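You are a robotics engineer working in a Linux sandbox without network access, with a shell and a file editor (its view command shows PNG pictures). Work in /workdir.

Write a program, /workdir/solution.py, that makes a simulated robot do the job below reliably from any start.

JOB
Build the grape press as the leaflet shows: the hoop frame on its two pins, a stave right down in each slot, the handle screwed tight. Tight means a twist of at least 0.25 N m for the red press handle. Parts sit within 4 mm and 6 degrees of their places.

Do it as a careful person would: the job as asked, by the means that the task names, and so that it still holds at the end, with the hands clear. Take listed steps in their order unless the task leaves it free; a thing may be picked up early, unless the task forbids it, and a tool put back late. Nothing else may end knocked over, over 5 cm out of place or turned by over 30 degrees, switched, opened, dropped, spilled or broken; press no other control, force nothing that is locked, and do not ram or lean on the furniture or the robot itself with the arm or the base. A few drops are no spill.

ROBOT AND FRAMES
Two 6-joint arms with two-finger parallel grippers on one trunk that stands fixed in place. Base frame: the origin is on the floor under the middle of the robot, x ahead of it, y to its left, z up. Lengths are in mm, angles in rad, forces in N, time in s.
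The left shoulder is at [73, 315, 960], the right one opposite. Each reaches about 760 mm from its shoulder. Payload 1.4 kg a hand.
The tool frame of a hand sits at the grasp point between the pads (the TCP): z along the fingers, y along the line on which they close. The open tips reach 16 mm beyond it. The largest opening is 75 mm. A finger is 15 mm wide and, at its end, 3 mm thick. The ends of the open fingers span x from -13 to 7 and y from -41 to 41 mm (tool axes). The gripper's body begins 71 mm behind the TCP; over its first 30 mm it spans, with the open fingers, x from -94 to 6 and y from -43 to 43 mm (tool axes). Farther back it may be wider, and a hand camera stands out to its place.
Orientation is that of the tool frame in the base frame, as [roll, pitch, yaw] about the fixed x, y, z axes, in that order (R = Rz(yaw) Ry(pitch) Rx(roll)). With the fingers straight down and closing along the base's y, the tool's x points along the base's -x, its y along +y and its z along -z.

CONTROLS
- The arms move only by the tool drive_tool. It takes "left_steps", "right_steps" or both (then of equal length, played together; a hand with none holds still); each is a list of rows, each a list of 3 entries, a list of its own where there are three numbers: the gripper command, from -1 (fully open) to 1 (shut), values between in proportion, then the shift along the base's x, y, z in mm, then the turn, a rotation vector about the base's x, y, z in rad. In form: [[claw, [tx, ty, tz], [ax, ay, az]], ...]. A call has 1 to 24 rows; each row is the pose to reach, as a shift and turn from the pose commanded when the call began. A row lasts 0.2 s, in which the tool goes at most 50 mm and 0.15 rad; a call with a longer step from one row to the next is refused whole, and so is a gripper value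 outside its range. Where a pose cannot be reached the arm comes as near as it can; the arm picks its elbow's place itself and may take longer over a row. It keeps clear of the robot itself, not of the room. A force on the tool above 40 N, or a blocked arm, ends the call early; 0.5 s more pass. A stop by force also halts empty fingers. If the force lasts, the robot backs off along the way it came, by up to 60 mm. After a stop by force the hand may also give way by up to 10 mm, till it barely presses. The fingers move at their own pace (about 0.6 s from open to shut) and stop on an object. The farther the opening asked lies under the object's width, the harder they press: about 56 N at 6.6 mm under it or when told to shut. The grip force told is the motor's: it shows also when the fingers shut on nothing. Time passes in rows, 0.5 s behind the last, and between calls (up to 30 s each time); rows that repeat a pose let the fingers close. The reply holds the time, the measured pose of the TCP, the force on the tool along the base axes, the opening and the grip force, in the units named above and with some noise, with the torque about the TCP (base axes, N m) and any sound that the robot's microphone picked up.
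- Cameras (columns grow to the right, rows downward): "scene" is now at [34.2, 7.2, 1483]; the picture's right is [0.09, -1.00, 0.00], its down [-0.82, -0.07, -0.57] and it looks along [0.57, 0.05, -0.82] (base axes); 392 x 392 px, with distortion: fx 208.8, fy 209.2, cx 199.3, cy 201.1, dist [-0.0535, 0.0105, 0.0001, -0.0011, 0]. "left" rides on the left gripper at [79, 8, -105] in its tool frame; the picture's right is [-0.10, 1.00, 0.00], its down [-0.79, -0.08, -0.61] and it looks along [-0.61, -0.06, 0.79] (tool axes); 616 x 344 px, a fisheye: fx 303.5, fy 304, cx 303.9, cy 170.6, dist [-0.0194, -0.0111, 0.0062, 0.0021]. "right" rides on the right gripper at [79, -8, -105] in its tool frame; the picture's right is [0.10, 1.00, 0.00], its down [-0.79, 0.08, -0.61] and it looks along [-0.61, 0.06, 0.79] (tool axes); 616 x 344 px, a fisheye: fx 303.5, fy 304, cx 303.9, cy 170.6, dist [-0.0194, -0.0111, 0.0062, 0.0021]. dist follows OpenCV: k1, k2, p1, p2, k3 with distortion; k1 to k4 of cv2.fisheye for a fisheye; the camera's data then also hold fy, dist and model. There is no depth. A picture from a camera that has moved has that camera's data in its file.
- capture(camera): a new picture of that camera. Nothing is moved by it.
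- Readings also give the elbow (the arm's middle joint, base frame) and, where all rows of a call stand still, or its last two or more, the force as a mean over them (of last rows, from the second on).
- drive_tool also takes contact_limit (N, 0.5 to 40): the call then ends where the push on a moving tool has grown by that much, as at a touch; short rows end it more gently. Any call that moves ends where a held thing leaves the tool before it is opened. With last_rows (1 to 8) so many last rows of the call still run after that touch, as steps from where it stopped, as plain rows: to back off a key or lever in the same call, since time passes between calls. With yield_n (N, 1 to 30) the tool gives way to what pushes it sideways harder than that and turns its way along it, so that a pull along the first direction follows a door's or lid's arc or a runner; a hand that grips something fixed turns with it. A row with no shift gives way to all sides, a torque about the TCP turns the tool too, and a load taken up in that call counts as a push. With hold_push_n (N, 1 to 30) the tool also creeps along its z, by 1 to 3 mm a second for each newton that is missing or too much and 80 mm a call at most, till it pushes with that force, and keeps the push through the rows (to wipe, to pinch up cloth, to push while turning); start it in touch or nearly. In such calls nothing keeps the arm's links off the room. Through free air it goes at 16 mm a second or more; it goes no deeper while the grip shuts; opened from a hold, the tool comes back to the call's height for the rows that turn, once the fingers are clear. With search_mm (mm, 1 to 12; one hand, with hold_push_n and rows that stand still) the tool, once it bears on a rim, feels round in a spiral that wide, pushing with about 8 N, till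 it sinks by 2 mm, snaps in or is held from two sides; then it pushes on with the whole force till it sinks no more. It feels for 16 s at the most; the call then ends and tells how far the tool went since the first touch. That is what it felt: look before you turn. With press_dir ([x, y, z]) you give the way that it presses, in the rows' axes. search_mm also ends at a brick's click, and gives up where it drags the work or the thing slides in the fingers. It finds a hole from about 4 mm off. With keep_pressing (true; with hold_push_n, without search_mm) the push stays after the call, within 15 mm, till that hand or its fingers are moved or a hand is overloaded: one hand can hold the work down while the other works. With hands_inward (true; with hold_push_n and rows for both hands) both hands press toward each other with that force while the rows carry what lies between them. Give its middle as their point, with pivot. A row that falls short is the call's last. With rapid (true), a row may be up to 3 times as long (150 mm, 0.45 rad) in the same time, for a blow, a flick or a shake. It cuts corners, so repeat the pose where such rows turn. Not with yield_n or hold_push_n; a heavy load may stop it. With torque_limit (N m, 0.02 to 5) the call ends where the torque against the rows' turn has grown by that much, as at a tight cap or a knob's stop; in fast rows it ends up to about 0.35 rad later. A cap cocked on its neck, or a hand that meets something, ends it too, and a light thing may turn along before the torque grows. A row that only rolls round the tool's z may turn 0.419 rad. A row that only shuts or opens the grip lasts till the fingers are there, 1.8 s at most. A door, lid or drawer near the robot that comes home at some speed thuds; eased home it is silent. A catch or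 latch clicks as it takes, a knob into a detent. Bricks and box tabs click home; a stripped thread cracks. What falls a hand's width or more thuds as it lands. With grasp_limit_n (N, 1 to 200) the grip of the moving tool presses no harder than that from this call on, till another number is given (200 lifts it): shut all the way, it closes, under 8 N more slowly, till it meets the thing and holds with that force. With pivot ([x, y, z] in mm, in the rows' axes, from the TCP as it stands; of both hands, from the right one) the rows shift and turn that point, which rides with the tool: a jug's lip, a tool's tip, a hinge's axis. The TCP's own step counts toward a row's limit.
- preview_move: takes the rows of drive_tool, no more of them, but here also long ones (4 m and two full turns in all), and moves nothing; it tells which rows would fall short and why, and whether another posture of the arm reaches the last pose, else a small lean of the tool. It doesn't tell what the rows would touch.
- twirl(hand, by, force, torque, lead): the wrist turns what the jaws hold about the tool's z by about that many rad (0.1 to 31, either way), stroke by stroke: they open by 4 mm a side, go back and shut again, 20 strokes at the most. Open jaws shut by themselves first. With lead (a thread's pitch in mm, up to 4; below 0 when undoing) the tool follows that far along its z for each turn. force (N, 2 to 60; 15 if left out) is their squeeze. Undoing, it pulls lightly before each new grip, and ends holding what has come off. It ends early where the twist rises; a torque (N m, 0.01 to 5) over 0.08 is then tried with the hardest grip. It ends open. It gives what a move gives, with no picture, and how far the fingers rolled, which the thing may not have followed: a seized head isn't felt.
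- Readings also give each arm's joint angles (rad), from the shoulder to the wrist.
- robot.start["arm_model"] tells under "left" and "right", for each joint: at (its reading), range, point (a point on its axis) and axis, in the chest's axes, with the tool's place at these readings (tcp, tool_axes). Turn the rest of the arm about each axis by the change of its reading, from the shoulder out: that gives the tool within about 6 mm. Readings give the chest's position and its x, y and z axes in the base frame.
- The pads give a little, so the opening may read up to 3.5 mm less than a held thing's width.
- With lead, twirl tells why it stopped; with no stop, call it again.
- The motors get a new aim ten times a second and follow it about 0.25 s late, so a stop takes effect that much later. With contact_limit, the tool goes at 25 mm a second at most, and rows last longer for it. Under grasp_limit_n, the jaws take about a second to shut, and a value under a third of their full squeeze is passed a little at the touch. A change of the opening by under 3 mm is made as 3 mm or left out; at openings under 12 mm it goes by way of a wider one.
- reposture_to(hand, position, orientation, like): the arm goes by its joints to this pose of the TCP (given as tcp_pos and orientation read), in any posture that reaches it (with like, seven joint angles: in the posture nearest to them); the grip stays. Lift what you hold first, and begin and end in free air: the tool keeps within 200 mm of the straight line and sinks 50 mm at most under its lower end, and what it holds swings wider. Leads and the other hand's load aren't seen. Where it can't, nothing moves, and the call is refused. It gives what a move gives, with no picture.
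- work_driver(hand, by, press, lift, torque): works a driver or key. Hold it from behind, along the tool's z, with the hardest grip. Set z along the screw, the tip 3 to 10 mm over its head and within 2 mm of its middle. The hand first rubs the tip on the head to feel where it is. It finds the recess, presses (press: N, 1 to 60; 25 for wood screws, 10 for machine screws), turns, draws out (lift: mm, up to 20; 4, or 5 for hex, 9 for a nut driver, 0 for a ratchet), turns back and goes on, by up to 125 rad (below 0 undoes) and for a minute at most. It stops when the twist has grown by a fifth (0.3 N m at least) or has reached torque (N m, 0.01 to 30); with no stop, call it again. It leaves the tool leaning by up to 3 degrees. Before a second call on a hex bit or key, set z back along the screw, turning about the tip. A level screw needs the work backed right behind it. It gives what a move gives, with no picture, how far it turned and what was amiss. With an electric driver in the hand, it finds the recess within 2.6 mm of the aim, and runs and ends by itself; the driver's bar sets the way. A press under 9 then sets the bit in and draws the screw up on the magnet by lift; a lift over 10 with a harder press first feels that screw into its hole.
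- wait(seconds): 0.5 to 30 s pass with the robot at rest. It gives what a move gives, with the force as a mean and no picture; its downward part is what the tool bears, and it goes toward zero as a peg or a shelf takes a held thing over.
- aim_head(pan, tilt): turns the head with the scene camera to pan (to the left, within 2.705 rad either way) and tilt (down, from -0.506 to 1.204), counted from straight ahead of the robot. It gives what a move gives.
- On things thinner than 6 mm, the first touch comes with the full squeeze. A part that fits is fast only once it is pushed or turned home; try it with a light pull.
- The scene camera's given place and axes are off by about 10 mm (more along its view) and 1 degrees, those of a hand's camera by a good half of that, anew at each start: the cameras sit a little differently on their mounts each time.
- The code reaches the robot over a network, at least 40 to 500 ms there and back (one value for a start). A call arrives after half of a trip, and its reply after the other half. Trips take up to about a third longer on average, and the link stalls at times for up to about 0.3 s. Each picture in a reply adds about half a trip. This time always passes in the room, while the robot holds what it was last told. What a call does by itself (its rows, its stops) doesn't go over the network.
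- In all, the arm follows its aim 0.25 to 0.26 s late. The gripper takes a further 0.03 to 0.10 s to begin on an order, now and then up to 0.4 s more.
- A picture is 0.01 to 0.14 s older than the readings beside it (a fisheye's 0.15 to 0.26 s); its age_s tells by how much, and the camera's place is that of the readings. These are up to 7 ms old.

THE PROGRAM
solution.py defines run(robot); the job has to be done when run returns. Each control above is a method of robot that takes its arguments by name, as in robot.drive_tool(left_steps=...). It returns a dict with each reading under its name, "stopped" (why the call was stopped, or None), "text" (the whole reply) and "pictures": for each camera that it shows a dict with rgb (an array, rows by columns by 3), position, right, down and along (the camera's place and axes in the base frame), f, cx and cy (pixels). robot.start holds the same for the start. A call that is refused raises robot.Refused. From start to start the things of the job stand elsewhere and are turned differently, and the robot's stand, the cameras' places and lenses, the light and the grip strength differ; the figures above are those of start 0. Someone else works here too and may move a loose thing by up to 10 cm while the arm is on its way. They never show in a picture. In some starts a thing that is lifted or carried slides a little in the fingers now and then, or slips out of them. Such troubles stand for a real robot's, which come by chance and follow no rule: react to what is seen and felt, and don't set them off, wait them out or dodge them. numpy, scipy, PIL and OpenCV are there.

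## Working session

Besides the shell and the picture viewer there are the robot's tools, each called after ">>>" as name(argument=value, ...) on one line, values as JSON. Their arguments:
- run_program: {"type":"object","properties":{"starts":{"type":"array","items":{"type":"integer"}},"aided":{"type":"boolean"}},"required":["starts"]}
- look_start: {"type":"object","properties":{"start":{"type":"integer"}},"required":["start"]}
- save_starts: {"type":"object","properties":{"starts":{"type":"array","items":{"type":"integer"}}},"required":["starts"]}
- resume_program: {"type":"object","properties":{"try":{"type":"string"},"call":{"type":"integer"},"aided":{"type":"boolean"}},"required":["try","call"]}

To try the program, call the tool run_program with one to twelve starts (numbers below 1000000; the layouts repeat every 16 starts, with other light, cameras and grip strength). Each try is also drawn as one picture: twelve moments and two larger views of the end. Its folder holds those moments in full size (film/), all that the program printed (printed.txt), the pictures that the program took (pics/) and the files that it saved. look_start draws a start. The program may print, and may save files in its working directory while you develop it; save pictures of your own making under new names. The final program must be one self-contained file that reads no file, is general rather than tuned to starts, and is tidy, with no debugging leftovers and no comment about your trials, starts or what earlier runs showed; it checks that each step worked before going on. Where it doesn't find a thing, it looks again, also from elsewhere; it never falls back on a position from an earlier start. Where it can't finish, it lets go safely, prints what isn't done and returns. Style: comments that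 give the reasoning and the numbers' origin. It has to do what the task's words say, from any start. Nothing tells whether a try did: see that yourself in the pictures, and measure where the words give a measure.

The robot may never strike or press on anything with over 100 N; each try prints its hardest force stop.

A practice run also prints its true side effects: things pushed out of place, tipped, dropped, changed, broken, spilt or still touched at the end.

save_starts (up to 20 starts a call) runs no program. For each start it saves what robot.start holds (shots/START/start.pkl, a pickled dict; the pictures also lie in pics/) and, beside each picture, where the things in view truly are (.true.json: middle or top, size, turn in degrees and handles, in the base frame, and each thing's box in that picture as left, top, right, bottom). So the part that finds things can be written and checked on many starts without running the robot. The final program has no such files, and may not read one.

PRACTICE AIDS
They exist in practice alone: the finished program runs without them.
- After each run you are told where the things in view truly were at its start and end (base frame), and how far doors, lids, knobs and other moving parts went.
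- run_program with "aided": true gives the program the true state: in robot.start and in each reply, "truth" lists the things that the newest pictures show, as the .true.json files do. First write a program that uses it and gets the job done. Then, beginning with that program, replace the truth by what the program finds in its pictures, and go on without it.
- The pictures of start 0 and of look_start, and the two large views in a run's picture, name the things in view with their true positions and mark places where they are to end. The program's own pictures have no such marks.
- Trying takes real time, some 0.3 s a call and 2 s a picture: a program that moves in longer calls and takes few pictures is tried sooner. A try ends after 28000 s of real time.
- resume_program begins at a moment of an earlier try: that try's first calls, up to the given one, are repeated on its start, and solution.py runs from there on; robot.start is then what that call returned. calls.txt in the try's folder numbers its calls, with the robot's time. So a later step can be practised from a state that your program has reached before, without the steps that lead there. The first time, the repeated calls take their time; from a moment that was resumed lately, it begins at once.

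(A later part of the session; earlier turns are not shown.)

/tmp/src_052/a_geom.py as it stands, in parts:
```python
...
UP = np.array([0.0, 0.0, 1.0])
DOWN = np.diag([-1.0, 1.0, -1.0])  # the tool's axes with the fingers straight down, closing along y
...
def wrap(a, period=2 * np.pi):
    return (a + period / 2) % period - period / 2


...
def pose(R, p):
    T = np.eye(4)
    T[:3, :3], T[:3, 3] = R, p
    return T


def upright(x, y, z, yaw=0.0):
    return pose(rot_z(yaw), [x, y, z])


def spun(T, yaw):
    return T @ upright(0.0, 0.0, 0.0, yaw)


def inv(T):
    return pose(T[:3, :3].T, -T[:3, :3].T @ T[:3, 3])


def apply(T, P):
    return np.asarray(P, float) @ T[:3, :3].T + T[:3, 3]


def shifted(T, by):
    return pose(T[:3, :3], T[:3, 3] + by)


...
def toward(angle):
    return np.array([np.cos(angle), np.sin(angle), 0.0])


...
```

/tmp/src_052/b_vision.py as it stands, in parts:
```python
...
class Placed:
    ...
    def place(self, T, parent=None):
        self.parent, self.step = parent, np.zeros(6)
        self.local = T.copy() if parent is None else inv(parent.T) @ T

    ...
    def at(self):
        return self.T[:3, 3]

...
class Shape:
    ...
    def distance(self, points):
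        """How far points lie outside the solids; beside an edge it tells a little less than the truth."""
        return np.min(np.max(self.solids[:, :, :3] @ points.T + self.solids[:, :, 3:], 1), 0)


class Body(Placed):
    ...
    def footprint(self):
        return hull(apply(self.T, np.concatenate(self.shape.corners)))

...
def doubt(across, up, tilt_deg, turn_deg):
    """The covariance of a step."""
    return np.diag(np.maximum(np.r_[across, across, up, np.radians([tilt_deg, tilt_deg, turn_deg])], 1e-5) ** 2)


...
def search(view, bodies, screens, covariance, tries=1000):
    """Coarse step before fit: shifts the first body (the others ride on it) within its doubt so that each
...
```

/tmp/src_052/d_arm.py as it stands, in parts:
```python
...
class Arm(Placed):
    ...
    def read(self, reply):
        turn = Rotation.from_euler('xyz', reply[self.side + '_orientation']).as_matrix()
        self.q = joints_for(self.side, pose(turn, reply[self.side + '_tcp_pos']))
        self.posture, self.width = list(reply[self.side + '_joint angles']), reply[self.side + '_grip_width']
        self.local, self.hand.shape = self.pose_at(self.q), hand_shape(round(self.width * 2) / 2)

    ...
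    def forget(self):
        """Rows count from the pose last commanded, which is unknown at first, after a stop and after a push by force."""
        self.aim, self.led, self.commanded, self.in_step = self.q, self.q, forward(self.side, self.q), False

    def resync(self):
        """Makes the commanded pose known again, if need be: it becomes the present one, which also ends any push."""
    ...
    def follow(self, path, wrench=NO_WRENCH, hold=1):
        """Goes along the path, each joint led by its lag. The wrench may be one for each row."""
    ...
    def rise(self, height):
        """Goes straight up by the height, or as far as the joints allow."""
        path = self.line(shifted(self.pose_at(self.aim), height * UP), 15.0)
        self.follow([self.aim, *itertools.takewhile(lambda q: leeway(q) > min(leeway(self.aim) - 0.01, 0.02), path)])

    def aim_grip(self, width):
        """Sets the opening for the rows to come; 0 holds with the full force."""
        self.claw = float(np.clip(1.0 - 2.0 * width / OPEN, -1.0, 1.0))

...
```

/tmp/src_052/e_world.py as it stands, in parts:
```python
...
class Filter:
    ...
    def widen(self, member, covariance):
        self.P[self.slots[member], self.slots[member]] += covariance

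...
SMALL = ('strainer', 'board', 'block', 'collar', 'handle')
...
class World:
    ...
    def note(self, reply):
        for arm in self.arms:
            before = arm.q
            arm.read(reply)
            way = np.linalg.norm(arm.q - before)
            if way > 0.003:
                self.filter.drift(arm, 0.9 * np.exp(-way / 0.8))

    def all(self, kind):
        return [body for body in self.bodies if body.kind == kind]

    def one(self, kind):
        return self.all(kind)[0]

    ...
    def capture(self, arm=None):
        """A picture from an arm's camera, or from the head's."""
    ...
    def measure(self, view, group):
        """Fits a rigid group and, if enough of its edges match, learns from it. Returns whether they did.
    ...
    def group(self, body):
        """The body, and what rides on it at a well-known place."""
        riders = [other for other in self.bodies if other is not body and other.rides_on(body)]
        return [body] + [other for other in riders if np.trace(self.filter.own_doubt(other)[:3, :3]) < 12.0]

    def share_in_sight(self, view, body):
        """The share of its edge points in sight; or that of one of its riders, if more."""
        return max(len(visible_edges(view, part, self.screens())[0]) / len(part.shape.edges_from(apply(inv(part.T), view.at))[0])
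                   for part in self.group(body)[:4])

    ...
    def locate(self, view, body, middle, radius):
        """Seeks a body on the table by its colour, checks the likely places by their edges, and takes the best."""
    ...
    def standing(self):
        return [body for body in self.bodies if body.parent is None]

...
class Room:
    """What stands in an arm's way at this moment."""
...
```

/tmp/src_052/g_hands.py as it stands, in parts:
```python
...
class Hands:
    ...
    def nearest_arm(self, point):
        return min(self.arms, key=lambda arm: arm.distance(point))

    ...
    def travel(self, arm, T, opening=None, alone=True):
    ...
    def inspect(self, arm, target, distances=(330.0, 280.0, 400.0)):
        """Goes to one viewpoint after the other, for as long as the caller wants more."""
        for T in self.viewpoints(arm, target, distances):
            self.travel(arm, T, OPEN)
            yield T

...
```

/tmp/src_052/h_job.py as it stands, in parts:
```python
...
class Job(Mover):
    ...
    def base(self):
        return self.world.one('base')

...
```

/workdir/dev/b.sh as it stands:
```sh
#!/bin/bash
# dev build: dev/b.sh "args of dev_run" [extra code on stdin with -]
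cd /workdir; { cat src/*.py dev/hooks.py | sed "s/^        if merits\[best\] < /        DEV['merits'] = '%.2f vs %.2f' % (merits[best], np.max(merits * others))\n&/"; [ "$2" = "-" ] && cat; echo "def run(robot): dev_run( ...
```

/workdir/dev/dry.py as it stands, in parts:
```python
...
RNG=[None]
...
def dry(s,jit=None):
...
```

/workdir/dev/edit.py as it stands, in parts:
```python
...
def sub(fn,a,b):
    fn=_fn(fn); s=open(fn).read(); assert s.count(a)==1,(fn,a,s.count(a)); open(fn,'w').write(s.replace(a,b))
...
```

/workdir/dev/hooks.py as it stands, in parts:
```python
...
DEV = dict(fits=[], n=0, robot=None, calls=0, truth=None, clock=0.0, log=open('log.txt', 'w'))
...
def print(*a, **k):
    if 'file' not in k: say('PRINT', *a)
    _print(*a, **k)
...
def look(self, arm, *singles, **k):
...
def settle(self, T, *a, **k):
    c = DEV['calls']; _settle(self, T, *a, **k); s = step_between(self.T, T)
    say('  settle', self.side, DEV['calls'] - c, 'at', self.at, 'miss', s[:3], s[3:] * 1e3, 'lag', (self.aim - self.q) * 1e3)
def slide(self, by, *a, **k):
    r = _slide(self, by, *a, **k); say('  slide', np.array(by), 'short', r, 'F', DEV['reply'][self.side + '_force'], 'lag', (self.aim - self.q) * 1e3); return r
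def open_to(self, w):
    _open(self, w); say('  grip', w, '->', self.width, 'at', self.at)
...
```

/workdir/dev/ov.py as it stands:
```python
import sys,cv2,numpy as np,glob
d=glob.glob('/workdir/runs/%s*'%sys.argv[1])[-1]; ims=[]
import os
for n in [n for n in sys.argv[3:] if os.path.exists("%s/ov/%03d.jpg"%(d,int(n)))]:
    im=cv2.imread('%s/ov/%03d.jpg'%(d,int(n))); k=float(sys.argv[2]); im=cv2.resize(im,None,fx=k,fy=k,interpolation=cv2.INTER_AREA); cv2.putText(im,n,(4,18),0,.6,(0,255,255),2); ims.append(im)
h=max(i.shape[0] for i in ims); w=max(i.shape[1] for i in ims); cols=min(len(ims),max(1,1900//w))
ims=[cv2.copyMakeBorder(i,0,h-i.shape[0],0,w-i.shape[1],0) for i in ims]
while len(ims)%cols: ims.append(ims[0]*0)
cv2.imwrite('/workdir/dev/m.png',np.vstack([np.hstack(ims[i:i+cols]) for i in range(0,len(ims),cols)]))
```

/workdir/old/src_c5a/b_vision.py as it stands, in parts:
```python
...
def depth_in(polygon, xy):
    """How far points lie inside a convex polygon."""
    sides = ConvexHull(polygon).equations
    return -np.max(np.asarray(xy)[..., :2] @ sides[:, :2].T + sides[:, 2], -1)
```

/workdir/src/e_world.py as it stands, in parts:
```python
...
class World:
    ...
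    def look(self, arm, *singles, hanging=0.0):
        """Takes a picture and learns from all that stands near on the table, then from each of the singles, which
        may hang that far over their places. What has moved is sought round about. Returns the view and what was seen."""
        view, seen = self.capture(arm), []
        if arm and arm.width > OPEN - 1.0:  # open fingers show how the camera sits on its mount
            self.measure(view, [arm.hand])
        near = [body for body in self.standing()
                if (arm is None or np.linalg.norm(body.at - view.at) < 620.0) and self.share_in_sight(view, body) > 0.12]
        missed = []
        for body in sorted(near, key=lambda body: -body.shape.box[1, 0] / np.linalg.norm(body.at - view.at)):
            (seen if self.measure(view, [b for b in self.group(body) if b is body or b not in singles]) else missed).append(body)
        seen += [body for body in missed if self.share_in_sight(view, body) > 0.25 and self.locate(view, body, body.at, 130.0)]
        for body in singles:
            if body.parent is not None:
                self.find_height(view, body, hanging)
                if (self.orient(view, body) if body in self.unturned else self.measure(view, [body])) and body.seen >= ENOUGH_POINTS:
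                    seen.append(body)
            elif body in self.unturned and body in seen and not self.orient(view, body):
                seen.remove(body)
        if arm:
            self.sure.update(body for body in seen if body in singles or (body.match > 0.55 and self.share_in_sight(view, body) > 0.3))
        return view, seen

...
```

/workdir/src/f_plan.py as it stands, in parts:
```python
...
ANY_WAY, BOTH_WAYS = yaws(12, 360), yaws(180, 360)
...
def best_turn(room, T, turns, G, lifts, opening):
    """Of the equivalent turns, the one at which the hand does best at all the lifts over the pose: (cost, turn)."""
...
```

```bash
cd /workdir && sed -n 80,140p dev/hooks.py | cut -c1-260; tail -28 runs/053_start167/log.txt | cut -c1-200
```

```text
    _open(self, w); say('  grip', w, '->', self.width, 'at', self.at)
def choose_grip(world, arms, part, place, *a, **k):
    t = time.process_time(); g = _choose(world, arms, part, place, *a, **k)
    if g and not a and not k: say('grip', part.kind, g.arm.side, 'hold', np.array(g.hold), 'tilt %.0f' % np.degrees(np.arccos(-g.G[2, 2])), 'turns %.0f %.0f' % (np.degrees(g.turn), np.degrees(g.place_turn)), '%.1fs' % (time.process_time() - t))
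    return g
World.look, World.measure, Arm.settle, Arm.slide, Arm.open_to = look, measure, settle, slide, open_to
_wg = Arm.wiggle
def wiggle(self, p):
    c = DEV['calls']; r = _wg(self, p)
    if DEV['calls'] > c: say('  WIGGLE', DEV['calls'] - c, r)
    return r
Arm.wiggle = wiggle
_misfit = misfit
def misfit(part, place):
    r = _misfit(part, place); say('MISFIT', part.kind, 'high %.1f tilt %.1f turn %.1f' % (r[0], np.degrees(r[1]), np.degrees(r[2])), 'xy', (part.local - place.local)[:2, 3]); return r
_follow = Arm.follow
def follow(self, path, wrench=NO_WRENCH, hold=1):
    _follow(self, path, wrench, hold)
    if np.abs(np.asarray(wrench).reshape(-1, 6)[-1, :3]).max() > 3.1: say('  push', np.asarray(wrench).reshape(-1, 6)[-1, :3], 'at', self.at, 'short', self.shortfall(), 'F', DEV['reply'][self.side + '_force'])
Arm.follow = follow
_touch = choose_touch
def choose_touch(*a, **k):
    r = _touch(*a, **k); say('touch', r and (r[0].side, r[1][:3, 3], 'tilt %.0f' % np.degrees(np.arccos(-r[1][2, 2])), r[2])); return r
_locate = World.locate
def locate(self, view, body, middle, radius):
    p = body.at.copy(); r = _locate(self, view, body, middle, radius); say('  locate', body.kind, r, p[:2], '->', body.at[:2], 'yaw %.0f' % np.degrees(body.yaw)); return r
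World.locate = locate
_orient = World.orient
def orient(self, view, body):
    y, t = body.yaw, time.process_time(); M = []; global ramp
    r = _orient(self, view, body); say('  orient', body.kind, r, '%.0f -> %.0f' % (np.degrees(y), np.degrees(body.yaw)), DEV.get('merits'), '%.1fs' % (time.process_time() - t)); return r
World.orient = orient
_drive = Arm.drive
def drive(self, steps, **o):
    _drive(self, steps, **o)
    if o: say('  HP', len(steps), self.at, 'tilt %.0f' % np.degrees(np.arccos(-self.T[2, 2])), 'w', self.width, DEV['reply'][self.side + '_force'])
Arm.drive = drive
_ca = Job.crank_angle
def crank_angle(self, arm):
    a = _ca(self, arm); s = apply(arm.T, CRANK) - self.base.at
    if DEV.get('ca') != DEV['calls']: DEV['ca'] = DEV['calls']; say('  crank %.0f lag %.0f r %.0f z %.1f' % (np.degrees(a), np.degrees(wrap(a - bearing(apply(arm.pose_at(arm.aim), CRANK) - self.base.at))), np.hypot(*s[:2]), s[2] - HANDLE_ARM_Z), DEV['reply'][a
    return a
Job.crank_angle = crank_angle
_pw = Hands.post_watcher
def post_watcher(self, arm):
    w = _pw(self, arm); d = w and arm.load.at - apply(w.T, CAMERA)
    say('  watcher', w and 'far %.0f across %.2f elev %.0f' % (np.linalg.norm(d), abs(toward(bearing(d)) @ arm.T[:3, 1]), np.degrees(np.arcsin(-unit(d)[2])))); return w
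Hands.post_watcher = post_watcher
def dev_start(robot, resume=None):
    DEV['robot'] = Spy(robot)
    if resume is None: return Job(DEV['robot']), 0
    with open(resume, 'rb') as f: job, k, DEV['calls'], DEV['n'] = Unpick(f).load()
    job.world.note(robot.start)
    for a in job.arms: a.in_step = False
    if not hasattr(job.world, 'unturned'): job.world.unturned = set(); job.__dict__.pop('base', None)
    if not hasattr(job.world, 'sure'): job.world.sure, job.world.ghosts, job.grip = set(job.world.bodies), [], None; k += (k > 7) + (k > 19)
    return job, k
def dev_run(robot, resume=None, last=99, skip=(), then=None):
    job, first = dev_start(robot, resume)
    try:
        for k, (name, step, arguments) in enumerate(job.steps()):
1227.8 c613   crank 103 lag 17 r 37 z 165.4 [-7.4, 0.9, 3.7]
1227.8 c614 look 146 left base:0.65/971(1.3,0.1) handl:0.70/99(0.7,9.8)
1230.7 c615   crank 97 lag 56 r 33 z 166.4 [-13.4, 7.9, 11.5]
1234.1 c617   slide [ 0.  0. 45.] short [-0.8  0.6  1.7] F [0.3, 0.2, -0.8] lag [ 1.  -4.9 -1.5  6.6 -1.2  1.9]
1234.1 c618   orient handle True 76 -> -116 0.46 vs 0.00 0.5s
1234.1 c618 look 147 left base:0.63>>0.70/795(3.0,0.6) handl:0.72/150(0.3,0.2)
1238.0 c619   settle left 1 at [385.2  73.9 964.4] miss [0.  0.3 0. ] [-1.9 -1.9 -0.4] lag [ 0.5 -2.5  3.5 -3.7 -1.  -0.3]
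1239.7 c620   slide [ -0.  -0. -45.] short [-1.7 -0.3 -1.1] F [0.2, -1.1, 1.3] lag [-2.7 -3.1  8.4 -5.6 -0.9 -0.2]
1243.5 c622   crank 90 lag 6 r 42 z 163.7 [-3.7, 0.9, -0.1]
1244.7 c623   push [ 5.7 -2.   0. ] at [423.2  97.5 920.4] short [-0.4  0.4 -2. ] F [-5.1, 1.5, 0.5]
1244.7 c623   crank 90 lag -1 r 42 z 164.0 [-5.1, 1.5, 0.5]
1245.9 c624   push [ 7.5 -2.8  0. ] at [423.8  97.5 920.7] short [-0.6  0.5 -2.3] F [-6.0, 1.7, -1.3]
1245.9 c624   crank 89 lag -1 r 42 z 164.3 [-6.0, 1.7, -1.3]
1247.1 c625   push [ 9.3 -3.6  0. ] at [424.2  97.2 920.6] short [-0.4  0.8 -2.2] F [-9.5, 4.6, 1.5]
1247.1 c625   crank 89 lag -1 r 41 z 164.2 [-9.5, 4.6, 1.5]
1248.3 c626   push [10.2 -4.   0. ] at [424.5  97.3 920.8] short [-0.3  0.7 -2.4] F [-10.2, 3.4, 0.3]
1248.3 c626   crank 88 lag -0 r 41 z 164.4 [-10.2, 3.4, 0.3]
1249.5 c627   push [11.1 -4.5  0. ] at [424.9  97.2 920.9] short [-0.4  0.8 -2.5] F [-12.8, 5.0, 0.5]
1249.5 c627   crank 88 lag -1 r 41 z 164.6 [-12.8, 5.0, 0.5]
1250.7 c628   push [11.1 -4.6  0. ] at [424.9  97.  920.9] short [ 0.   1.  -2.5] F [-11.4, 5.2, 1.6]
1250.7 c628   crank 88 lag -0 r 41 z 164.5 [-11.4, 5.2, 1.6]
1252.0 c629   push [11.1 -4.6  0. ] at [424.9  97.  920.9] short [ 0.   1.  -2.5] F [-12.2, 4.4, 0.5]
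1252.0 c629   crank 88 lag -0 r 41 z 164.5 [-12.2, 4.4, 0.5]
1255.6 c631   slide [ 0.  0. 45.] short [-1.1  1.   1.2] F [-0.8, -0.2, -1.2] lag [ 1.  -5.6  0.9  5.7  0.4  3.1]
1255.6 c632   orient handle True 67 -> -116 0.41 vs 0.07 0.5s
1255.6 c632 look 148 left base:0.71/790(1.1,0.1) handl:0.70/150(1.4,2.1)
1255.6 c632 ===== end
1264.5 c635 PRINT The press is built.
```

```bash
cd /workdir && cat > dev/gw.py <<'E'
import sys,glob,re,collections
D=collections.defaultdict(list)
for run in sys.argv[1:]:
  for r in sorted(glob.glob(f'/workdir/runs/{run}_*')):
    g=None
    for l in open(r+'/log.txt'):
        m=re.search(r'grip (\w+) \w+ hold \[(.*?)\] tilt (\d+)',l)
        if m: h=m[2].split(); g=(m[1],h[4],h[0] if m[1]=='frame' else '',int(m[3]) if m[1]=='frame' else 0)
        m=re.search(r'grip 0.0 -> ([\d.]+)',l)
        if m and g: D[g].append(float(m[1])); g=None
for k in sorted(D): v=sorted(D[k]); print(k,len(v),v if len(v)<9 else v[:3]+['..',v[len(v)//2],'..']+v[-3:])
E
python dev/gw.py 037 041 045 053; python dev/ov.py 053_start163 0.6 7 8 9 10
```

```text
('block', '34.', '', 0) 168 [32.9, 32.9, 32.9, '..', 33.2, '..', 33.4, 33.4, 33.5]
('board', '40.', '', 0) 49 [0.0, 38.1, 38.1, '..', 38.7, '..', 39.2, 39.3, 39.4]
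('collar', '36.8', '', 0) 46 [30.4, 34.5, 34.7, '..', 35.6, '..', 37.2, 37.4, 38.0]
('frame', '16.', '-0.5', 10) 6 [17.1, 17.1, 17.2, 17.5, 19.9, 20.0]
('frame', '16.', '-0.5', 18) 3 [16.5, 16.5, 16.7]
('frame', '16.', '-0.5', 25) 4 [16.4, 16.6, 16.7, 16.7]
('frame', '16.', '-0.5', 47) 1 [16.8]
('frame', '16.', '-1.', 10) 4 [16.7, 16.8, 16.8, 16.9]
('frame', '16.', '-1.', 18) 2 [16.6, 16.8]
('frame', '16.', '-1.', 31) 1 [16.6]
('frame', '16.', '-1.', 42) 10 [16.4, 16.5, 16.6, '..', 16.8, '..', 16.9, 17.1, 17.2]
('frame', '16.', '-1.', 47) 6 [16.8, 17.1, 17.2, 17.6, 17.8, 18.4]
('frame', '16.', '-1.', 52) 1 [16.8]
('frame', '16.', '0.5', 10) 1 [17.0]
('frame', '16.', '0.5', 25) 1 [16.5]
('frame', '16.', '0.5', 31) 1 [16.6]
('frame', '16.', '0.5', 52) 2 [18.4, 18.6]
('frame', '16.', '0.5', 57) 1 [17.7]
('frame', '16.', '1.', 10) 1 [16.8]
('frame', '16.', '1.', 52) 8 [16.8, 16.8, 16.9, 16.9, 16.9, 17.0, 17.1, 18.5]
('frame', '16.', '2.1', 10) 1 [18.5]
('frame', '16.', '2.1', 25) 1 [16.5]
('frame', '16.', '2.1', 42) 1 [16.6]
('frame', '16.', '2.6', 31) 1 [16.9]
('frame', '16.', '3.7', 10) 1 [18.5]
('frame', '16.', '3.7', 18) 1 [16.6]
('frame', '16.', '3.7', 25) 1 [16.6]
('frame', '16.', '3.7', 31) 1 [16.6]
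('frame', '16.', '4.2', 10) 4 [16.5, 16.8, 16.8, 16.8]
('frame', '16.', '4.2', 18) 2 [16.4, 16.6]
('frame', '16.', '4.2', 25) 1 [16.8]
('frame', '16.', '4.2', 31) 2 [16.4, 17.0]
('frame', '16.', '4.2', 37) 2 [16.5, 16.6]
('frame', '16.', '4.2', 42) 17 [16.4, 16.5, 16.5, '..', 16.6, '..', 16.8, 16.9, 17.0]
('frame', '16.', '4.2', 47) 4 [16.6, 16.8, 16.8, 16.8]
('frame', '16.', '4.2', 52) 2 [17.6, 18.4]
('handle', '31.', '', 0) 40 [30.1, 30.1, 30.1, '..', 31.1, '..', 31.3, 31.3, 31.3]
('stave', '10.', '', 0) 196 [8.8, 8.9, 8.9, '..', 9.1, '..', 9.2, 9.2, 9.3]
('stave', '26.', '', 0) 325 [24.8, 24.8, 24.8, '..', 25.2, '..', 25.6, 25.6, 25.6]
('strainer', '31.6', '', 0) 50 [29.0, 29.0, 29.0, '..', 30.7, '..', 31.3, 31.3, 31.4]
```

View /workdir/dev/m.png

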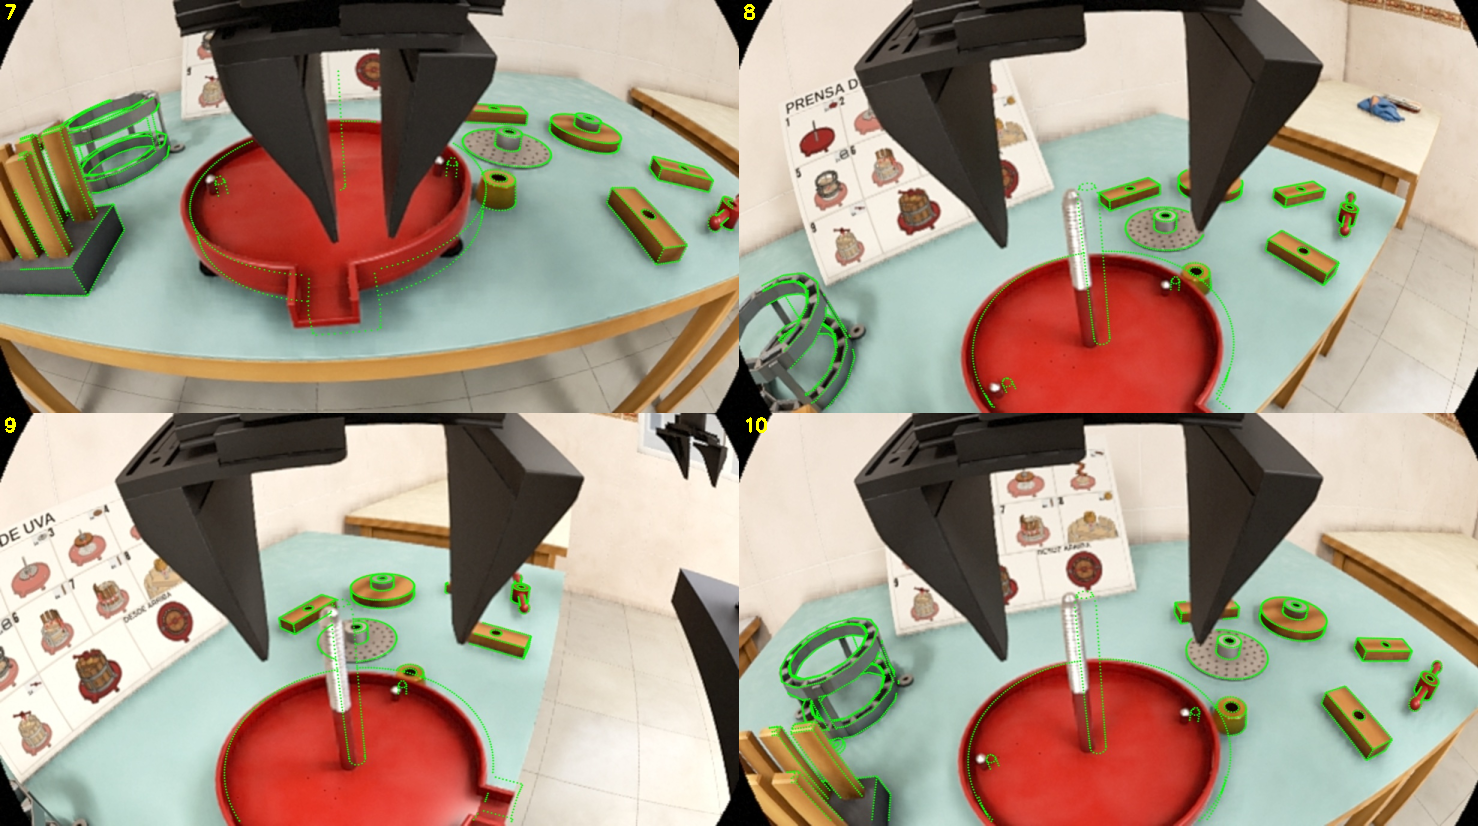

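```bash
cd /workdir && python - <<'E'
import glob,re
n=0
for r in sorted(glob.glob('runs/0[345]*')):
    try: L=open(r+'/log.txt').read().split('\n')
    except: continue
    g=None;k=None;takes=0;out=[]
    for i,l in enumerate(L):
        m=re.search(r'grip (\w+) \w+ hold',l)
        if m:k=m[1]
        m=re.search(r'^\s*([\d.]+).*grip 0.0 -> [\d.]+ at \[(.*?)\]',l)
        if m: g=[float(x) for x in m[2].split()];t0=float(m[1]);takes+=1
        if 'REPLY' in l and 'held thing left' in l:
            p=eval(re.search(r'\[\(\[(.*?)\]',l)[1]); out.append('%s#%d dt%.0f d%s%s'%(k,takes,float(l.split()[0])-t0,[round(a-b) for a,b in zip(p,g)],' thud' if 'thud' in l else ''))
    if out: print(r[5:],takes,out)
E
```

```text
035_start48 3 ['block#1 dt2 d[1, -7, 52]']
035_start53 11 ['frame#8 dt2 d[23, 2, 66]']
035_start54 15 ['frame#7 dt2 d[-10, 16, 57]']
036_start80 3 ['block#2 dt12 d[-188, -4, -8]']
037_start96 26 ['block#1 dt2 d[-1, -10, 44]', 'block#3 dt13 d[-161, -18, -9]']
037_start97 7 ['None#1 dt13 d[-149, 3, 9]', 'block#6 dt6 d[-45, 6, 194] thud']
037_start98 26 ['frame#9 dt2 d[14, -1, 76]', 'stave#20 dt1 d[-7, 1, 49]']
037_start99 23 ['strainer#2 dt5 d[-2, 6, 168] thud']
041_start113 27 ['stave#19 dt1 d[6, -2, 56]']
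041_start123 23 ['frame#7 dt6 d[-44, 138, 215] thud']
041_start125 23 ['collar#21 dt1 d[4, 11, 22]']
041_start126 23 ['strainer#1 dt5 d[5, 8, 206] thud', 'block#4 dt2 d[4, 10, 53]']
045_start135 21 ['block#3 dt2 d[-1, -9, 56]']
045_start137 23 ['stave#9 dt1 d[-6, 13, 50]', 'collar#21 dt5 d[139, 80, 218] thud']
045_start145 27 ['None#1 dt7 d[-49, 8, 5]']
053_start160 25 ['block#5 dt5 d[-11, 7, 150]', 'frame#9 dt2 d[8, 5, 86]']
053_start168 25 ['stave#11 dt2 d[2, 0, 50]', 'stave#15 dt1 d[4, 1, 47]']
```

```bash
cd /workdir && sed -n 140,160p dev/hooks.py; dev/b.sh "resume='/workdir/runs/053_start167/ck25.pkl', then=exp" - <<'E'
def exp(job):
    w=job.world; h=w.one('handle'); arm=job.nearest_arm(h.at); robot=DEV['robot']
    def yaw():
        ys=[]
        for _ in itertools.islice(job.inspect(arm,h.middle,(230.,260.)),2):
            w.filter.widen(h,doubt(0.1,0.1,0.1,8.)); w.look(arm,h); ys.append(np.degrees(wrap(h.yaw-job.base.yaw,np.pi)))
        return np.round(ys,1), round(np.degrees(job.base.yaw),1)
    print('yaw',yaw())
    for tq in (0.25,0.35,0.5,0.7):
        G=pose(DOWN,[0,0,23.]); cost,turn=best_turn(Room(w,arm,ignore=[h,*job.arms]),h.T,BOTH_WAYS,G,(0,30),47.)
        T=spun(upright(*h.at,h.yaw),turn)@G
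        job.travel(arm,shifted(T,30*UP),47.); w.look(arm,h); T=spun(upright(*h.at,h.yaw),turn)@G; arm.settle(shifted(T,30*UP)); arm.slide(-30*UP,9.,insist=2.)
        r=robot.twirl(hand=arm.side,by=0.8,force=50,torque=tq); w.note(r); arm.forget(); arm.aim_grip(47.); arm.resync()
        print(tq,cost,[l for l in r['text'].split('\n') if not l.startswith(('left_','right_','chest','head','clock'))],r[arm.side+'_wrist_torque'])
        arm.open_to(47.); arm.rise(35.)
        w.unturned.add(h)
        print('yaw',yaw())
E
```

```text
        for k, (name, step, arguments) in enumerate(job.steps()):
            if first <= k <= last and k not in skip:
                dump((job, k, DEV['calls'], DEV['n']), 'ck%02d.pkl' % k); say('=====', k, name)
                if not job.attempt(name, step, arguments): job.withdraw(); raise RuntimeError('gave up ' + name)
        if last >= first: dump((job, min(last, k) + 1, DEV['calls'], DEV['n']), 'ck%02d.pkl' % (min(last, k) + 1)); say('===== end')
        if then: then(job)
        elif last > 30: job.withdraw(); print('The press is built.')
    except Exception:
        say(traceback.format_exc()); _print(traceback.format_exc()[-200:]); dump((job, k, DEV['calls'], DEV['n']), 'fail.pkl'); say('===== FAIL')
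        for c in ('left', 'right', 'scene'): robot.capture(camera=c)
```

>>> resume_program(try="053_start167", call=632)

```text
start 167: the program ran to its end; ended at 1422 s after 57 calls; force stops 0; side effects: none; picture: runs/054_start167/film.png
truly, at the start (base frame, mm): grape press base middle [408.0, 57.0, 830.0], turned -88.0 degrees; steel strainer middle [536.0, -158.0, 751.0], turned 174.0 degrees; round pressing board middle [484.0, -389.0, 755.0], turned 129.0 degrees; pressing block middle [418.0, -136.0, 749.0], turned -83.0 degrees; pressing block middle [342.0, -186.0, 749.0], turned -107.0 degrees; pressing block middle [258.0, -170.0, 749.0], turned 64.0 degrees; brass thrust collar middle [456.0, -264.0, 751.0], turned -69.0 degrees; slotted hoop frame middle [490.0, 339.0, 782.0], turned -97.0 degrees; oak stave middle [263.0, 443.0, 802.0], turned -81.0 degrees; oak stave middle [269.0, 402.0, 802.0], turned -81.0 degrees; oak stave middle [276.0, 360.0, 802.0], turned -81.0 degrees; oak stave middle [282.0, 319.0, 802.0], turned -81.0 degrees; oak stave middle [288.0, 277.0, 802.0], turned -81.0 degrees; oak stave middle [295.0, 236.0, 802.0], turned -81.0 degrees; oak stave middle [315.0, 451.0, 802.0], turned -81.0 degrees; oak stave middle [321.0, 410.0, 802.0], turned -81.0 degrees
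truly, at the end (base frame, mm): grape press base middle [408.0, 57.0, 830.0], turned -89.0 degrees; round pressing board middle [420.0, 57.0, 811.0], turned -176.0 degrees; pressing block middle [419.0, 58.0, 835.0], turned -89.0 degrees; pressing block middle [418.0, 59.0, 853.0], turned -178.0 degrees; pressing block middle [420.0, 58.0, 871.0], turned 92.0 degrees; brass thrust collar middle [418.0, 58.0, 891.0], turned -32.0 degrees; slotted hoop frame middle [419.0, 58.0, 816.0], turned -89.0 degrees; oak stave middle [420.0, -10.0, 832.0], turned -179.0 degrees; oak stave middle [478.0, 26.0, 832.0], turned -119.0 degrees; oak stave middle [476.0, 93.0, 832.0], turned -58.0 degrees; oak stave middle [417.0, 126.0, 832.0], turned -179.0 degrees; oak stave middle [359.0, 91.0, 832.0], turned -119.0 degrees; oak stave middle [361.0, 23.0, 832.0], turned -59.0 degrees; oak stave middle [454.0, 0.0, 832.0], turned -149.0 degrees; oak stave middle [486.0, 60.0, 832.0], turned -89.0 degrees; oak stave middle [451.0, 118.0, 832.0], turned 151.0 degrees
yaw (array([-26.6, -26.7]), np.float64(-89.0))
0.25 1.0095472967571764 ['fingers rolled: 0.0', 'strokes: 2', 'stopped: the twist at the wrist rose to the torque asked for'] [-0.02, 0.04, 0.0]
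yaw (array([-29.3, -29.4]), np.float64(-88.9))
0.35 1.0169219167677603 ['fingers rolled: 0.0', 'strokes: 2', 'stopped: the twist at the wrist rose to the torque asked for'] [-0.01, 0.0, 0.01]
yaw (array([-31., -31.]), np.float64(-88.8))
0.5 1.0204654021518313 ['fingers rolled: 0.0', 'strokes: 2', 'stopped: the twist at the wrist rose to the torque asked for'] [0.03, 0.02, 0.0]
yaw (array([-34.1, -34. ]), np.float64(-88.8))
0.7 1.0167773048047175 ['fingers rolled: 0.0', 'strokes: 2', 'stopped: the twist at the wrist rose to the torque asked for'] [0.01, -0.01, 0.03]
yaw (array([-36.6, -36.6]), np.float64(-88.8))
```

```bash
cd /workdir && dev/b.sh "resume='/workdir/runs/053_start167/ck25.pkl', then=exp" - <<'E'
def exp(job):
    w=job.world; h=w.one('handle'); arm=job.nearest_arm(h.at); robot=DEV['robot']
    def yaw():
        ys=[]
        for _ in itertools.islice(job.inspect(arm,h.middle,(230.,260.)),2):
            w.filter.widen(h,doubt(0.1,0.1,0.1,8.)); w.look(arm,h); ys.append(np.degrees(wrap(h.yaw-job.base.yaw,np.pi)))
        return np.round(ys,1)
    print('yaw',yaw())
    for tq in (0.0,0.25,0.32,0.4,0.5,0.6,0.75,0.9):
        G=pose(DOWN,[0,0,23.]); cost,turn=best_turn(Room(w,arm,ignore=[h,*job.arms]),h.T,BOTH_WAYS,G,(0,30),47.)
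        T=spun(upright(*h.at,h.yaw),turn)@G
        job.travel(arm,shifted(T,30*UP),47.); w.look(arm,h); T=spun(upright(*h.at,h.yaw),turn)@G; arm.settle(shifted(T,30*UP)); arm.slide(-30*UP,9.,insist=2.)
        arm.open_to(0.); out=[]
        for share in (0.,.4,.7,1.,1.,1.):
            arm.follow([arm.q]*3,np.r_[0,0,0,0,0,-1e3*tq*share]); out.append(DEV['reply'][arm.side+'_wrist_torque'][2])
        f=DEV['reply'][arm.side+'_force']
        arm.follow([arm.q]*3)
        arm.open_to(47.); arm.rise(35.)
        w.unturned.add(h)
        print(tq,out,f,'yaw',yaw())
E
```

```text
(no output)
```

>>> resume_program(try="053_start167", call=632)

```text
start 167: the program ran to its end; ended at 1559 s after 160 calls; force stops 0; side effects: none; picture: runs/055_start167/film.png
truly, at the start (base frame, mm): grape press base middle [408.0, 57.0, 830.0], turned -88.0 degrees; steel strainer middle [536.0, -158.0, 751.0], turned 174.0 degrees; round pressing board middle [484.0, -389.0, 755.0], turned 129.0 degrees; pressing block middle [418.0, -136.0, 749.0], turned -83.0 degrees; pressing block middle [342.0, -186.0, 749.0], turned -107.0 degrees; pressing block middle [258.0, -170.0, 749.0], turned 64.0 degrees; brass thrust collar middle [456.0, -264.0, 751.0], turned -69.0 degrees; slotted hoop frame middle [490.0, 339.0, 782.0], turned -97.0 degrees; oak stave middle [263.0, 443.0, 802.0], turned -81.0 degrees; oak stave middle [269.0, 402.0, 802.0], turned -81.0 degrees; oak stave middle [276.0, 360.0, 802.0], turned -81.0 degrees; oak stave middle [282.0, 319.0, 802.0], turned -81.0 degrees; oak stave middle [288.0, 277.0, 802.0], turned -81.0 degrees; oak stave middle [295.0, 236.0, 802.0], turned -81.0 degrees; oak stave middle [315.0, 451.0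, 802.0], turned -81.0 degrees; oak stave middle [321.0, 410.0, 802.0], turned -81.0 degrees
truly, at the end (base frame, mm): grape press base middle [408.0, 57.0, 830.0], turned -89.0 degrees; round pressing board middle [420.0, 57.0, 811.0], turned -176.0 degrees; pressing block middle [419.0, 58.0, 835.0], turned -89.0 degrees; pressing block middle [418.0, 59.0, 853.0], turned -179.0 degrees; pressing block middle [420.0, 58.0, 871.0], turned 92.0 degrees; brass thrust collar middle [418.0, 58.0, 891.0], turned -33.0 degrees; slotted hoop frame middle [419.0, 58.0, 816.0], turned -89.0 degrees; oak stave middle [420.0, -10.0, 832.0], turned -179.0 degrees; oak stave middle [478.0, 26.0, 832.0], turned -119.0 degrees; oak stave middle [477.0, 93.0, 832.0], turned -59.0 degrees; oak stave middle [417.0, 126.0, 832.0], turned -179.0 degrees; oak stave middle [359.0, 91.0, 832.0], turned -119.0 degrees; oak stave middle [361.0, 23.0, 832.0], turned -59.0 degrees; oak stave middle [454.0, 0.0, 832.0], turned -149.0 degrees; oak stave middle [486.0, 60.0, 832.0], turned -89.0 degrees; oak stave middle [452.0, 118.0, 832.0], turned 151.0 degrees
yaw [-26.7 -26.7]
0.0 [0.02, 0.06, 0.05, -0.01, 0.01, 0.0] [-1.4, -0.2, 0.4] yaw [-26.8 -26.8]
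0.25 [0.04, 0.12, 0.2, 0.26, 0.24, 0.22] [-1.3, 1.5, -0.1] yaw [-26.8 -26.7]
0.32 [0.01, 0.17, 0.17, 0.24, 0.23, 0.2] [0.9, -0.1, 5.1] yaw [-26.9 -26.9]
0.4 [0.06, 0.1, 0.15, 0.37, 0.32, 0.29] [2.7, -0.5, 2.3] yaw [-27.1 -26.9]
0.5 [0.07, 0.11, 0.32, 0.48, 0.48, 0.47] [-0.4, 1.0, 0.0] yaw [-27.4 -27.2]
0.6 [-0.02, 0.22, 0.35, 0.56, 0.54, 0.6] [-2.2, 1.2, 0.5] yaw [-28.8 -28.8]
0.75 [0.03, 0.16, 0.44, 0.57, 0.61, 0.6] [-1.0, 2.1, 1.3] yaw [-30.4 -30.3]
0.9 [0.02, 0.27, 0.48, 0.68, 0.68, 0.69] [2.1, -2.3, -0.2] yaw [-31.6 -31.6]
```

```bash
cd /workdir && python - <<'E'
exec(open('/workdir/dev/edit.py').read())
sub('e',"""        missed = []
        for body in sorted(near, key=lambda body: -body.shape.box[1, 0] / np.linalg.norm(body.at - view.at)):
            (seen if self.measure(view, [b for b in self.group(body) if b is body or b not in singles]) else missed).append(body)
        seen += [body for body in missed if self.share_in_sight(view, body) > 0.25 and self.locate(view, body, body.at, 130.0)]
""","""        near.sort(key=lambda body: -body.shape.box[1, 0] / np.linalg.norm(body.at - view.at))
        groups = {body: [b for b in self.group(body) if b is body or b not in singles] for body in near}
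        places = {body: apply(inv(view.T), body.at) for body in near if self.measure(view, groups[body])}
        for body, was in places.items():
            off = np.linalg.norm(apply(inv(view.T), body.at) - was)
            if off > 0.012 * np.linalg.norm(was):  # a later fit has found the camera to be elsewhere
                self.filter.widen(body, doubt(off, 0.0, 0.0, 1.0))
                self.measure(view, groups[body])
        seen = [body for body in near
                if body in places or (self.share_in_sight(view, body) > 0.25 and self.locate(view, body, body.at, 130.0))]
""")
sub('e',"""        view, seen = self.capture(arm), []
""","""        view = self.capture(arm)
""")
E
cat > dev/syn.py <<'E'
# dry runs on perturbed layouts: python dev/syn.py seeds...
import sys; sys.path.insert(0,'/workdir/dev')
from dry import *
import dry as D
FAR={'base':650,'rack':460,'frame':645,'strainer':722,'board':722,'block':700,'collar':600,'handle':600}
def jitter(r):
    def jit(job):
        w=job.world; all_=np.r_[r.uniform(-30,15),r.uniform(-30,30),0]
        for b in w.standing(): b.place(shifted(b.T,all_))
        job.top=job.top+all_[:2]
        for b in w.standing()*2:
            T=b.T
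            for _ in range(30):
                s=35 if b.kind in SMALL else 10
                yaw={'base':.1,'rack':.07,'frame':.2}.get(b.kind,.25 if r.random()<.7 else 3)
                b.place(spun(shifted(T,np.r_[r.normal(0,s,2),0]),r.normal(0,yaw)))
                ok=job.nearest_arm(b.at).distance(b.at)<FAR[b.kind] and depth_in(job.top,b.footprint()).min()>-2 and all(depth_in(o.footprint()[:,None]-b.footprint(),np.zeros(2))<-18 for o in w.standing() if o is not b)
                if ok: break
            else: b.place(T)
        job.back=w.one('base').at@toward(w.ahead)+20
        job.top=np.concatenate([job.top]+[x.footprint() for x in w.standing()])
    return jit
def syn(s):
    r=np.random.default_rng(s); D.RNG[0]=r; print('seed',s,end=' '); return D.dry(s%16,jitter(r))
if __name__=='__main__':
    for s in sys.argv[1:]: syn(int(s))
E
(python dev/syn.py $(seq 1000 2 1191) > /tmp/s1.txt 2>&1 &); (python dev/syn.py $(seq 1001 2 1191) > /tmp/s2.txt 2>&1 &); cat src/b_vision.py | grep -n -E '^(def|class)|^    def '
```

```text
7:class Placed:
10:    def place(self, T, parent=None):
15:    def T(self):
20:    def at(self):
24:    def yaw(self):
27:    def rides_on(self, other):
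30:    def slopes(self):
34:    def correct(self, change):
38:class View(Placed):
41:    def __init__(self, pic, teal=None):
61:    def table_colour(self, known):
72:    def stuff_maps(self):
92:    def lens(self, X):
109:    def project(self, P):
112:    def rays(self, uv):
119:    def on_level(self, uv, z):
123:    def inside(self, uv, margin=3.0):
130:    def edge_strength(self, uv, normal):
139:def lookup(image, uv):
149:class Shape:
154:    def __init__(self, stuff, levels=None, turns=(0.0,), crowded=False):
161:    def line(self, a, b):
167:    def loop(self, corners):
171:    def circle(self, r, z, at=(0.0, 0.0), start=0.0, end=2 * np.pi):
177:    def solid(self, corners):
184:    def prism(self, outline, z0, z1, edges=True):
193:    def cone(self, r0, z0, r1, z1, at=(0.0, 0.0), rims=(True, True), hides=True):
204:    def edges_from(self, eye):
230:    def hides(self, eye, points, grow):
243:    def distance(self, points):
248:class Body(Placed):
251:    def __init__(self, kind, shape, T, parent=None):
256:    def middle(self):
259:    def footprint(self):
262:    def outline(self, view):
269:def doubt(across, up, tilt_deg, turn_deg):
274:def carried(covariance, lever):
281:def visible_edges(view, body, screens):
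299:def image_normals(view, T, points, tangents):
305:def pixel_slopes(view, P, normal, pivot):
312:def outlines(view, bodies, screens):
330:def search(view, bodies, screens, covariance, tries=1000):
358:def find_edges(view, uv, normal, reach):
373:def fit(view, bodies, screens, covariance, reach):
405:def track(view, bodies, screens, covariance):
418:def find(view, shape, screens, middle, radius, top, cell=4.0):
```

```bash
cd /workdir && sed -n '38,91p;149,160p;248,280p;405,450p' src/b_vision.py; sleep 520; cat /tmp/s?.txt | wc -l
```

```text
class View(Placed):
    """One picture with its lens. T is the camera's pose (columns: right, down, along)."""

    def __init__(self, pic, teal=None):
        self.rgb = np.ascontiguousarray(pic['rgb'])
        self.focal = np.array([pic['f'], pic.get('fy', pic['f'])], float)
        self.centre = np.array([pic['cx'], pic['cy']], float)
        self.dist = np.asarray(pic['dist'], float)
        self.fisheye = pic.get('model') == 'fisheye'
        u, _, vt = np.linalg.svd(np.c_[pic['right'], pic['down'], pic['along']])
        self.given = pose(u @ vt, pic['position'])
        self.place(self.given)
        # A root of the intensity shows the edges of the dark frame as well as those of pale wood.
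        self.soft = cv2.GaussianBlur(self.rgb.astype(np.float32), (0, 0), 0.7)
        r, g, b = cv2.split(np.sqrt(self.soft + 12.0) * 20.0)
        tone = cv2.merge([(r + g + b) / 3.0, r - g, 0.6 * ((r + g) / 2.0 - b)])
        self.gx = cv2.Sobel(tone, cv2.CV_32F, 1, 0, ksize=3, scale=0.125)
        self.gy = cv2.Sobel(tone, cv2.CV_32F, 0, 1, ksize=3, scale=0.125)
        logs = np.log(self.soft + 10.0)
        self.colour = np.dstack([logs[..., 0] - logs[..., 1], logs[..., 1] - logs[..., 2], self.soft[..., 1]])
        self.teal = self.table_colour(teal)
        self.stuff = self.stuff_maps()

    def table_colour(self, known):
        """The table top's (log red/green, log green/blue, green): the white balance for all else."""
        colour = self.colour[4::6, 4::6].reshape(-1, 3)
        colour = colour[colour[:, 2] > 70.0]
        # Nothing else in the room is nearly as poor in red as the table top.
        limit = np.percentile(colour[:, 0], 5) + 0.05 if known is None else known[0] + 0.04
        top = colour[colour[:, 0] < limit]
        if len(top) < 60:
            return known if known is not None else np.array([-0.17, 0.07, 160.0])
        return np.median(top, 0) if known is None else np.r_[known[:2], np.median(top[:, 2])]

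    def stuff_maps(self):
        """For each material, how much each pixel looks like it (0 to 1).

        Against the table, the two log ratios rise by about (0.6, 0.55) on wood, (1.4, 0) on red paint,
        (0.4, 1) on brass and (0.3, 0.1) on bare steel; the dark parts are less than half as bright."""
        bright = self.colour[..., 2] / self.teal[2]
        # Sunlight bleaches the top: where it is 1.5 times as bright, its first ratio is 0.15 higher.
        warm = self.colour[..., 0] - self.teal[0] - 0.15 * ramp(bright, 1.0, 1.5)
        yellow = self.colour[..., 1] - self.teal[1]
        red = ramp(warm - yellow, 0.35, 0.75) * ramp(warm, 0.4, 0.8)
        wood = ramp(warm + yellow, 0.4, 0.75) * ramp(yellow, 0.12, 0.3) * (1 - red)
        plain = (1 - red) * (1 - wood)
        grey = ramp(warm, 0.08, 0.22)
        maps = {'red': red, 'wood': wood, 'brass': wood * ramp(yellow - warm, -0.3, 0.1),
                'steel': grey * plain * ramp(bright, 0.15, 0.35) * ramp(bright, 1.4, 1.1),
                'iron': np.maximum(ramp(bright, 0.55, 0.35), ramp(warm, 0.04, 0.14) * ramp(bright, 1.0, 0.75)) * plain,
                'black': ramp(bright, 0.7, 0.4) * plain, 'table': (1 - grey) * ramp(bright, 0.3, 0.5),
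                'teal': ramp(self.colour[..., 0] - self.teal[0], 0.14, 0.06) * ramp(bright, 0.3, 0.5)}
        return {name: m.astype(np.float32) for name, m in maps.items()}

class Shape:
    """A part as the camera sees it: sharp edges, outlines of round stretches, and convex solids that hide."""
    SPACING = 3.0  # mm between the points that stand for an edge
    PLANES = 12    # faces of each solid; fewer are padded

    def __init__(self, stuff, levels=None, turns=(0.0,), crowded=False):
        """For find: two heights at which the footprint shows, the yaws to try, and whether it stands among others."""
        self.stuff, self.levels, self.turns, self.crowded = stuff, levels, turns, crowded
        self.points, self.tangents = np.zeros((0, 3)), np.zeros((0, 3))
        self.rounds, self.balls = [], []
        self.solids, self.corners = np.zeros((0, self.PLANES + 2, 4)), []

class Body(Placed):
    """A shape at a pose. A fit leaves in it how many of its edge points were in sight, and the share that matched."""

    def __init__(self, kind, shape, T, parent=None):
        self.kind, self.shape, self.seen, self.match = kind, shape, 0, 0.0
        self.place(T, parent)

    @property
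    def middle(self):
        return apply(self.T, self.shape.box.mean(0))

    def footprint(self):
        return hull(apply(self.T, np.concatenate(self.shape.corners)))

    def outline(self, view):
        """The pixels of the body's solids, each as a convex polygon."""
        to_camera = inv(view.T) @ self.T
        solids = [apply(to_camera, corners) for corners in self.shape.corners]
        return [cv2.convexHull(np.clip(view.lens(X), -2e3, 2e3).round().astype(np.int32)) for X in solids if X[:, 2].min() > 5.0]


def doubt(across, up, tilt_deg, turn_deg):
    """The covariance of a step."""
    return np.diag(np.maximum(np.r_[across, across, up, np.radians([tilt_deg, tilt_deg, turn_deg])], 1e-5) ** 2)


def carried(covariance, lever):
    """The covariance of a step, told for a point that lies lever away."""
    H = np.eye(6)
    H[:3, 3:] = np.cross(np.eye(3), lever).T
    return H @ covariance @ H.T


def track(view, bodies, screens, covariance):
    """Fits a rigid group, with a search first if its doubt spans more than a few pixels.
    Returns the share of its edge points that match, and the covariance that remains."""
    P, tangents = bodies[0].shape.edges_from(apply(inv(bodies[0].T), view.at))
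    uv, normal = image_normals(view, bodies[0].T, P, tangents)
    J = pixel_slopes(view, apply(bodies[0].T, P), normal, bodies[0].at)[1][view.inside(uv)]
    blur = np.sqrt(np.sum((J @ covariance) * J) / max(len(J), 1))
    if blur > 2.5:
        search(view, bodies, screens, covariance)
    remaining = fit(view, bodies, screens, covariance, min(2.0 + 2.0 * blur, 6.0))
    return sum(body.match * body.seen for body in bodies) / max(sum(body.seen for body in bodies), 1), remaining


def find(view, shape, screens, middle, radius, top, cell=4.0):
    """Likely poses, with scores up to 1, for a shape that stands within radius of the middle and on the top (a polygon).

    Seen on its levels, the picture shows its material over its footprint and the table around that."""
    size = np.abs(shape.box[:, :2]).max() * 1.2 + 18.0
    k, n = int(size / cell), int((radius + size) / cell)
    X, Y = np.meshgrid(middle[0] + cell * np.arange(-n, n + 1), middle[1] + cell * np.arange(-n, n + 1))
    covered = np.zeros(view.rgb.shape[:2], np.uint8)
    for screen in screens:
        for polygon in screen.outline(view):
            cv2.fillConvexPoly(covered, polygon, 1)
    free = 1.0 - cv2.dilate(covered, np.ones((3, 3))).astype(np.float32)
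    layers = np.dstack([free, view.stuff[shape.stuff], 1.0 - view.stuff['table']])
    pixels = [view.project(np.dstack([X, Y, np.full(X.shape, TABLE_Z + z)])) for z in shape.levels]
    levels = np.min([lookup(layers, uv) * view.inside(uv)[..., None] for uv in pixels], 0)
    sight, own, strange = (np.ascontiguousarray(levels[..., 0] * layer) for layer in (1.0, levels[..., 1], levels[..., 2]))
    wrong = own if shape.crowded else (2 * own + strange) / 3
    patch = np.stack(np.meshgrid(*[cell * np.arange(-k, k + 1)] * 2, [shape.levels[0]]), -1).reshape(-1, 3)
    allowed = (np.hypot(X - middle[0], Y - middle[1]) <= radius) & (depth_in(top, np.dstack([X, Y])) > 5.0)
    scores = []
    for yaw in shape.turns:
        outside = shape.distance(patch @ rot_z(yaw)).reshape(2 * k + 1, 2 * k + 1)
        inner, ring = (mask.astype(np.float32) / mask.sum() for mask in (outside < 0.0, (outside > 4.0) & (outside < 14.0)))
        seen, good, ring_seen, bad = (cv2.filter2D(layer, -1, mask) for layer, mask in
                                      ((sight, inner), (own, inner), (sight, ring), (wrong, ring)))
        scores.append((good / (0.8 * seen + 0.2) - bad / (0.8 * ring_seen + 0.2)) * (allowed & (seen > 0.35)))
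    score, turn = np.max(scores, 0), np.argmax(scores, 0)
    likely = []
    while len(likely) < 3 and score.max() > max(0.15, 0.6 * likely[0][0] if likely else 0.0):
        i = np.unravel_index(np.argmax(score), score.shape)
        likely.append((float(score[i]), upright(X[i], Y[i], TABLE_Z, shape.turns[turn[i]])))
        score[np.hypot(X - X[i], Y - Y[i]) < 22.0] = 0.0
    return likely
116
```

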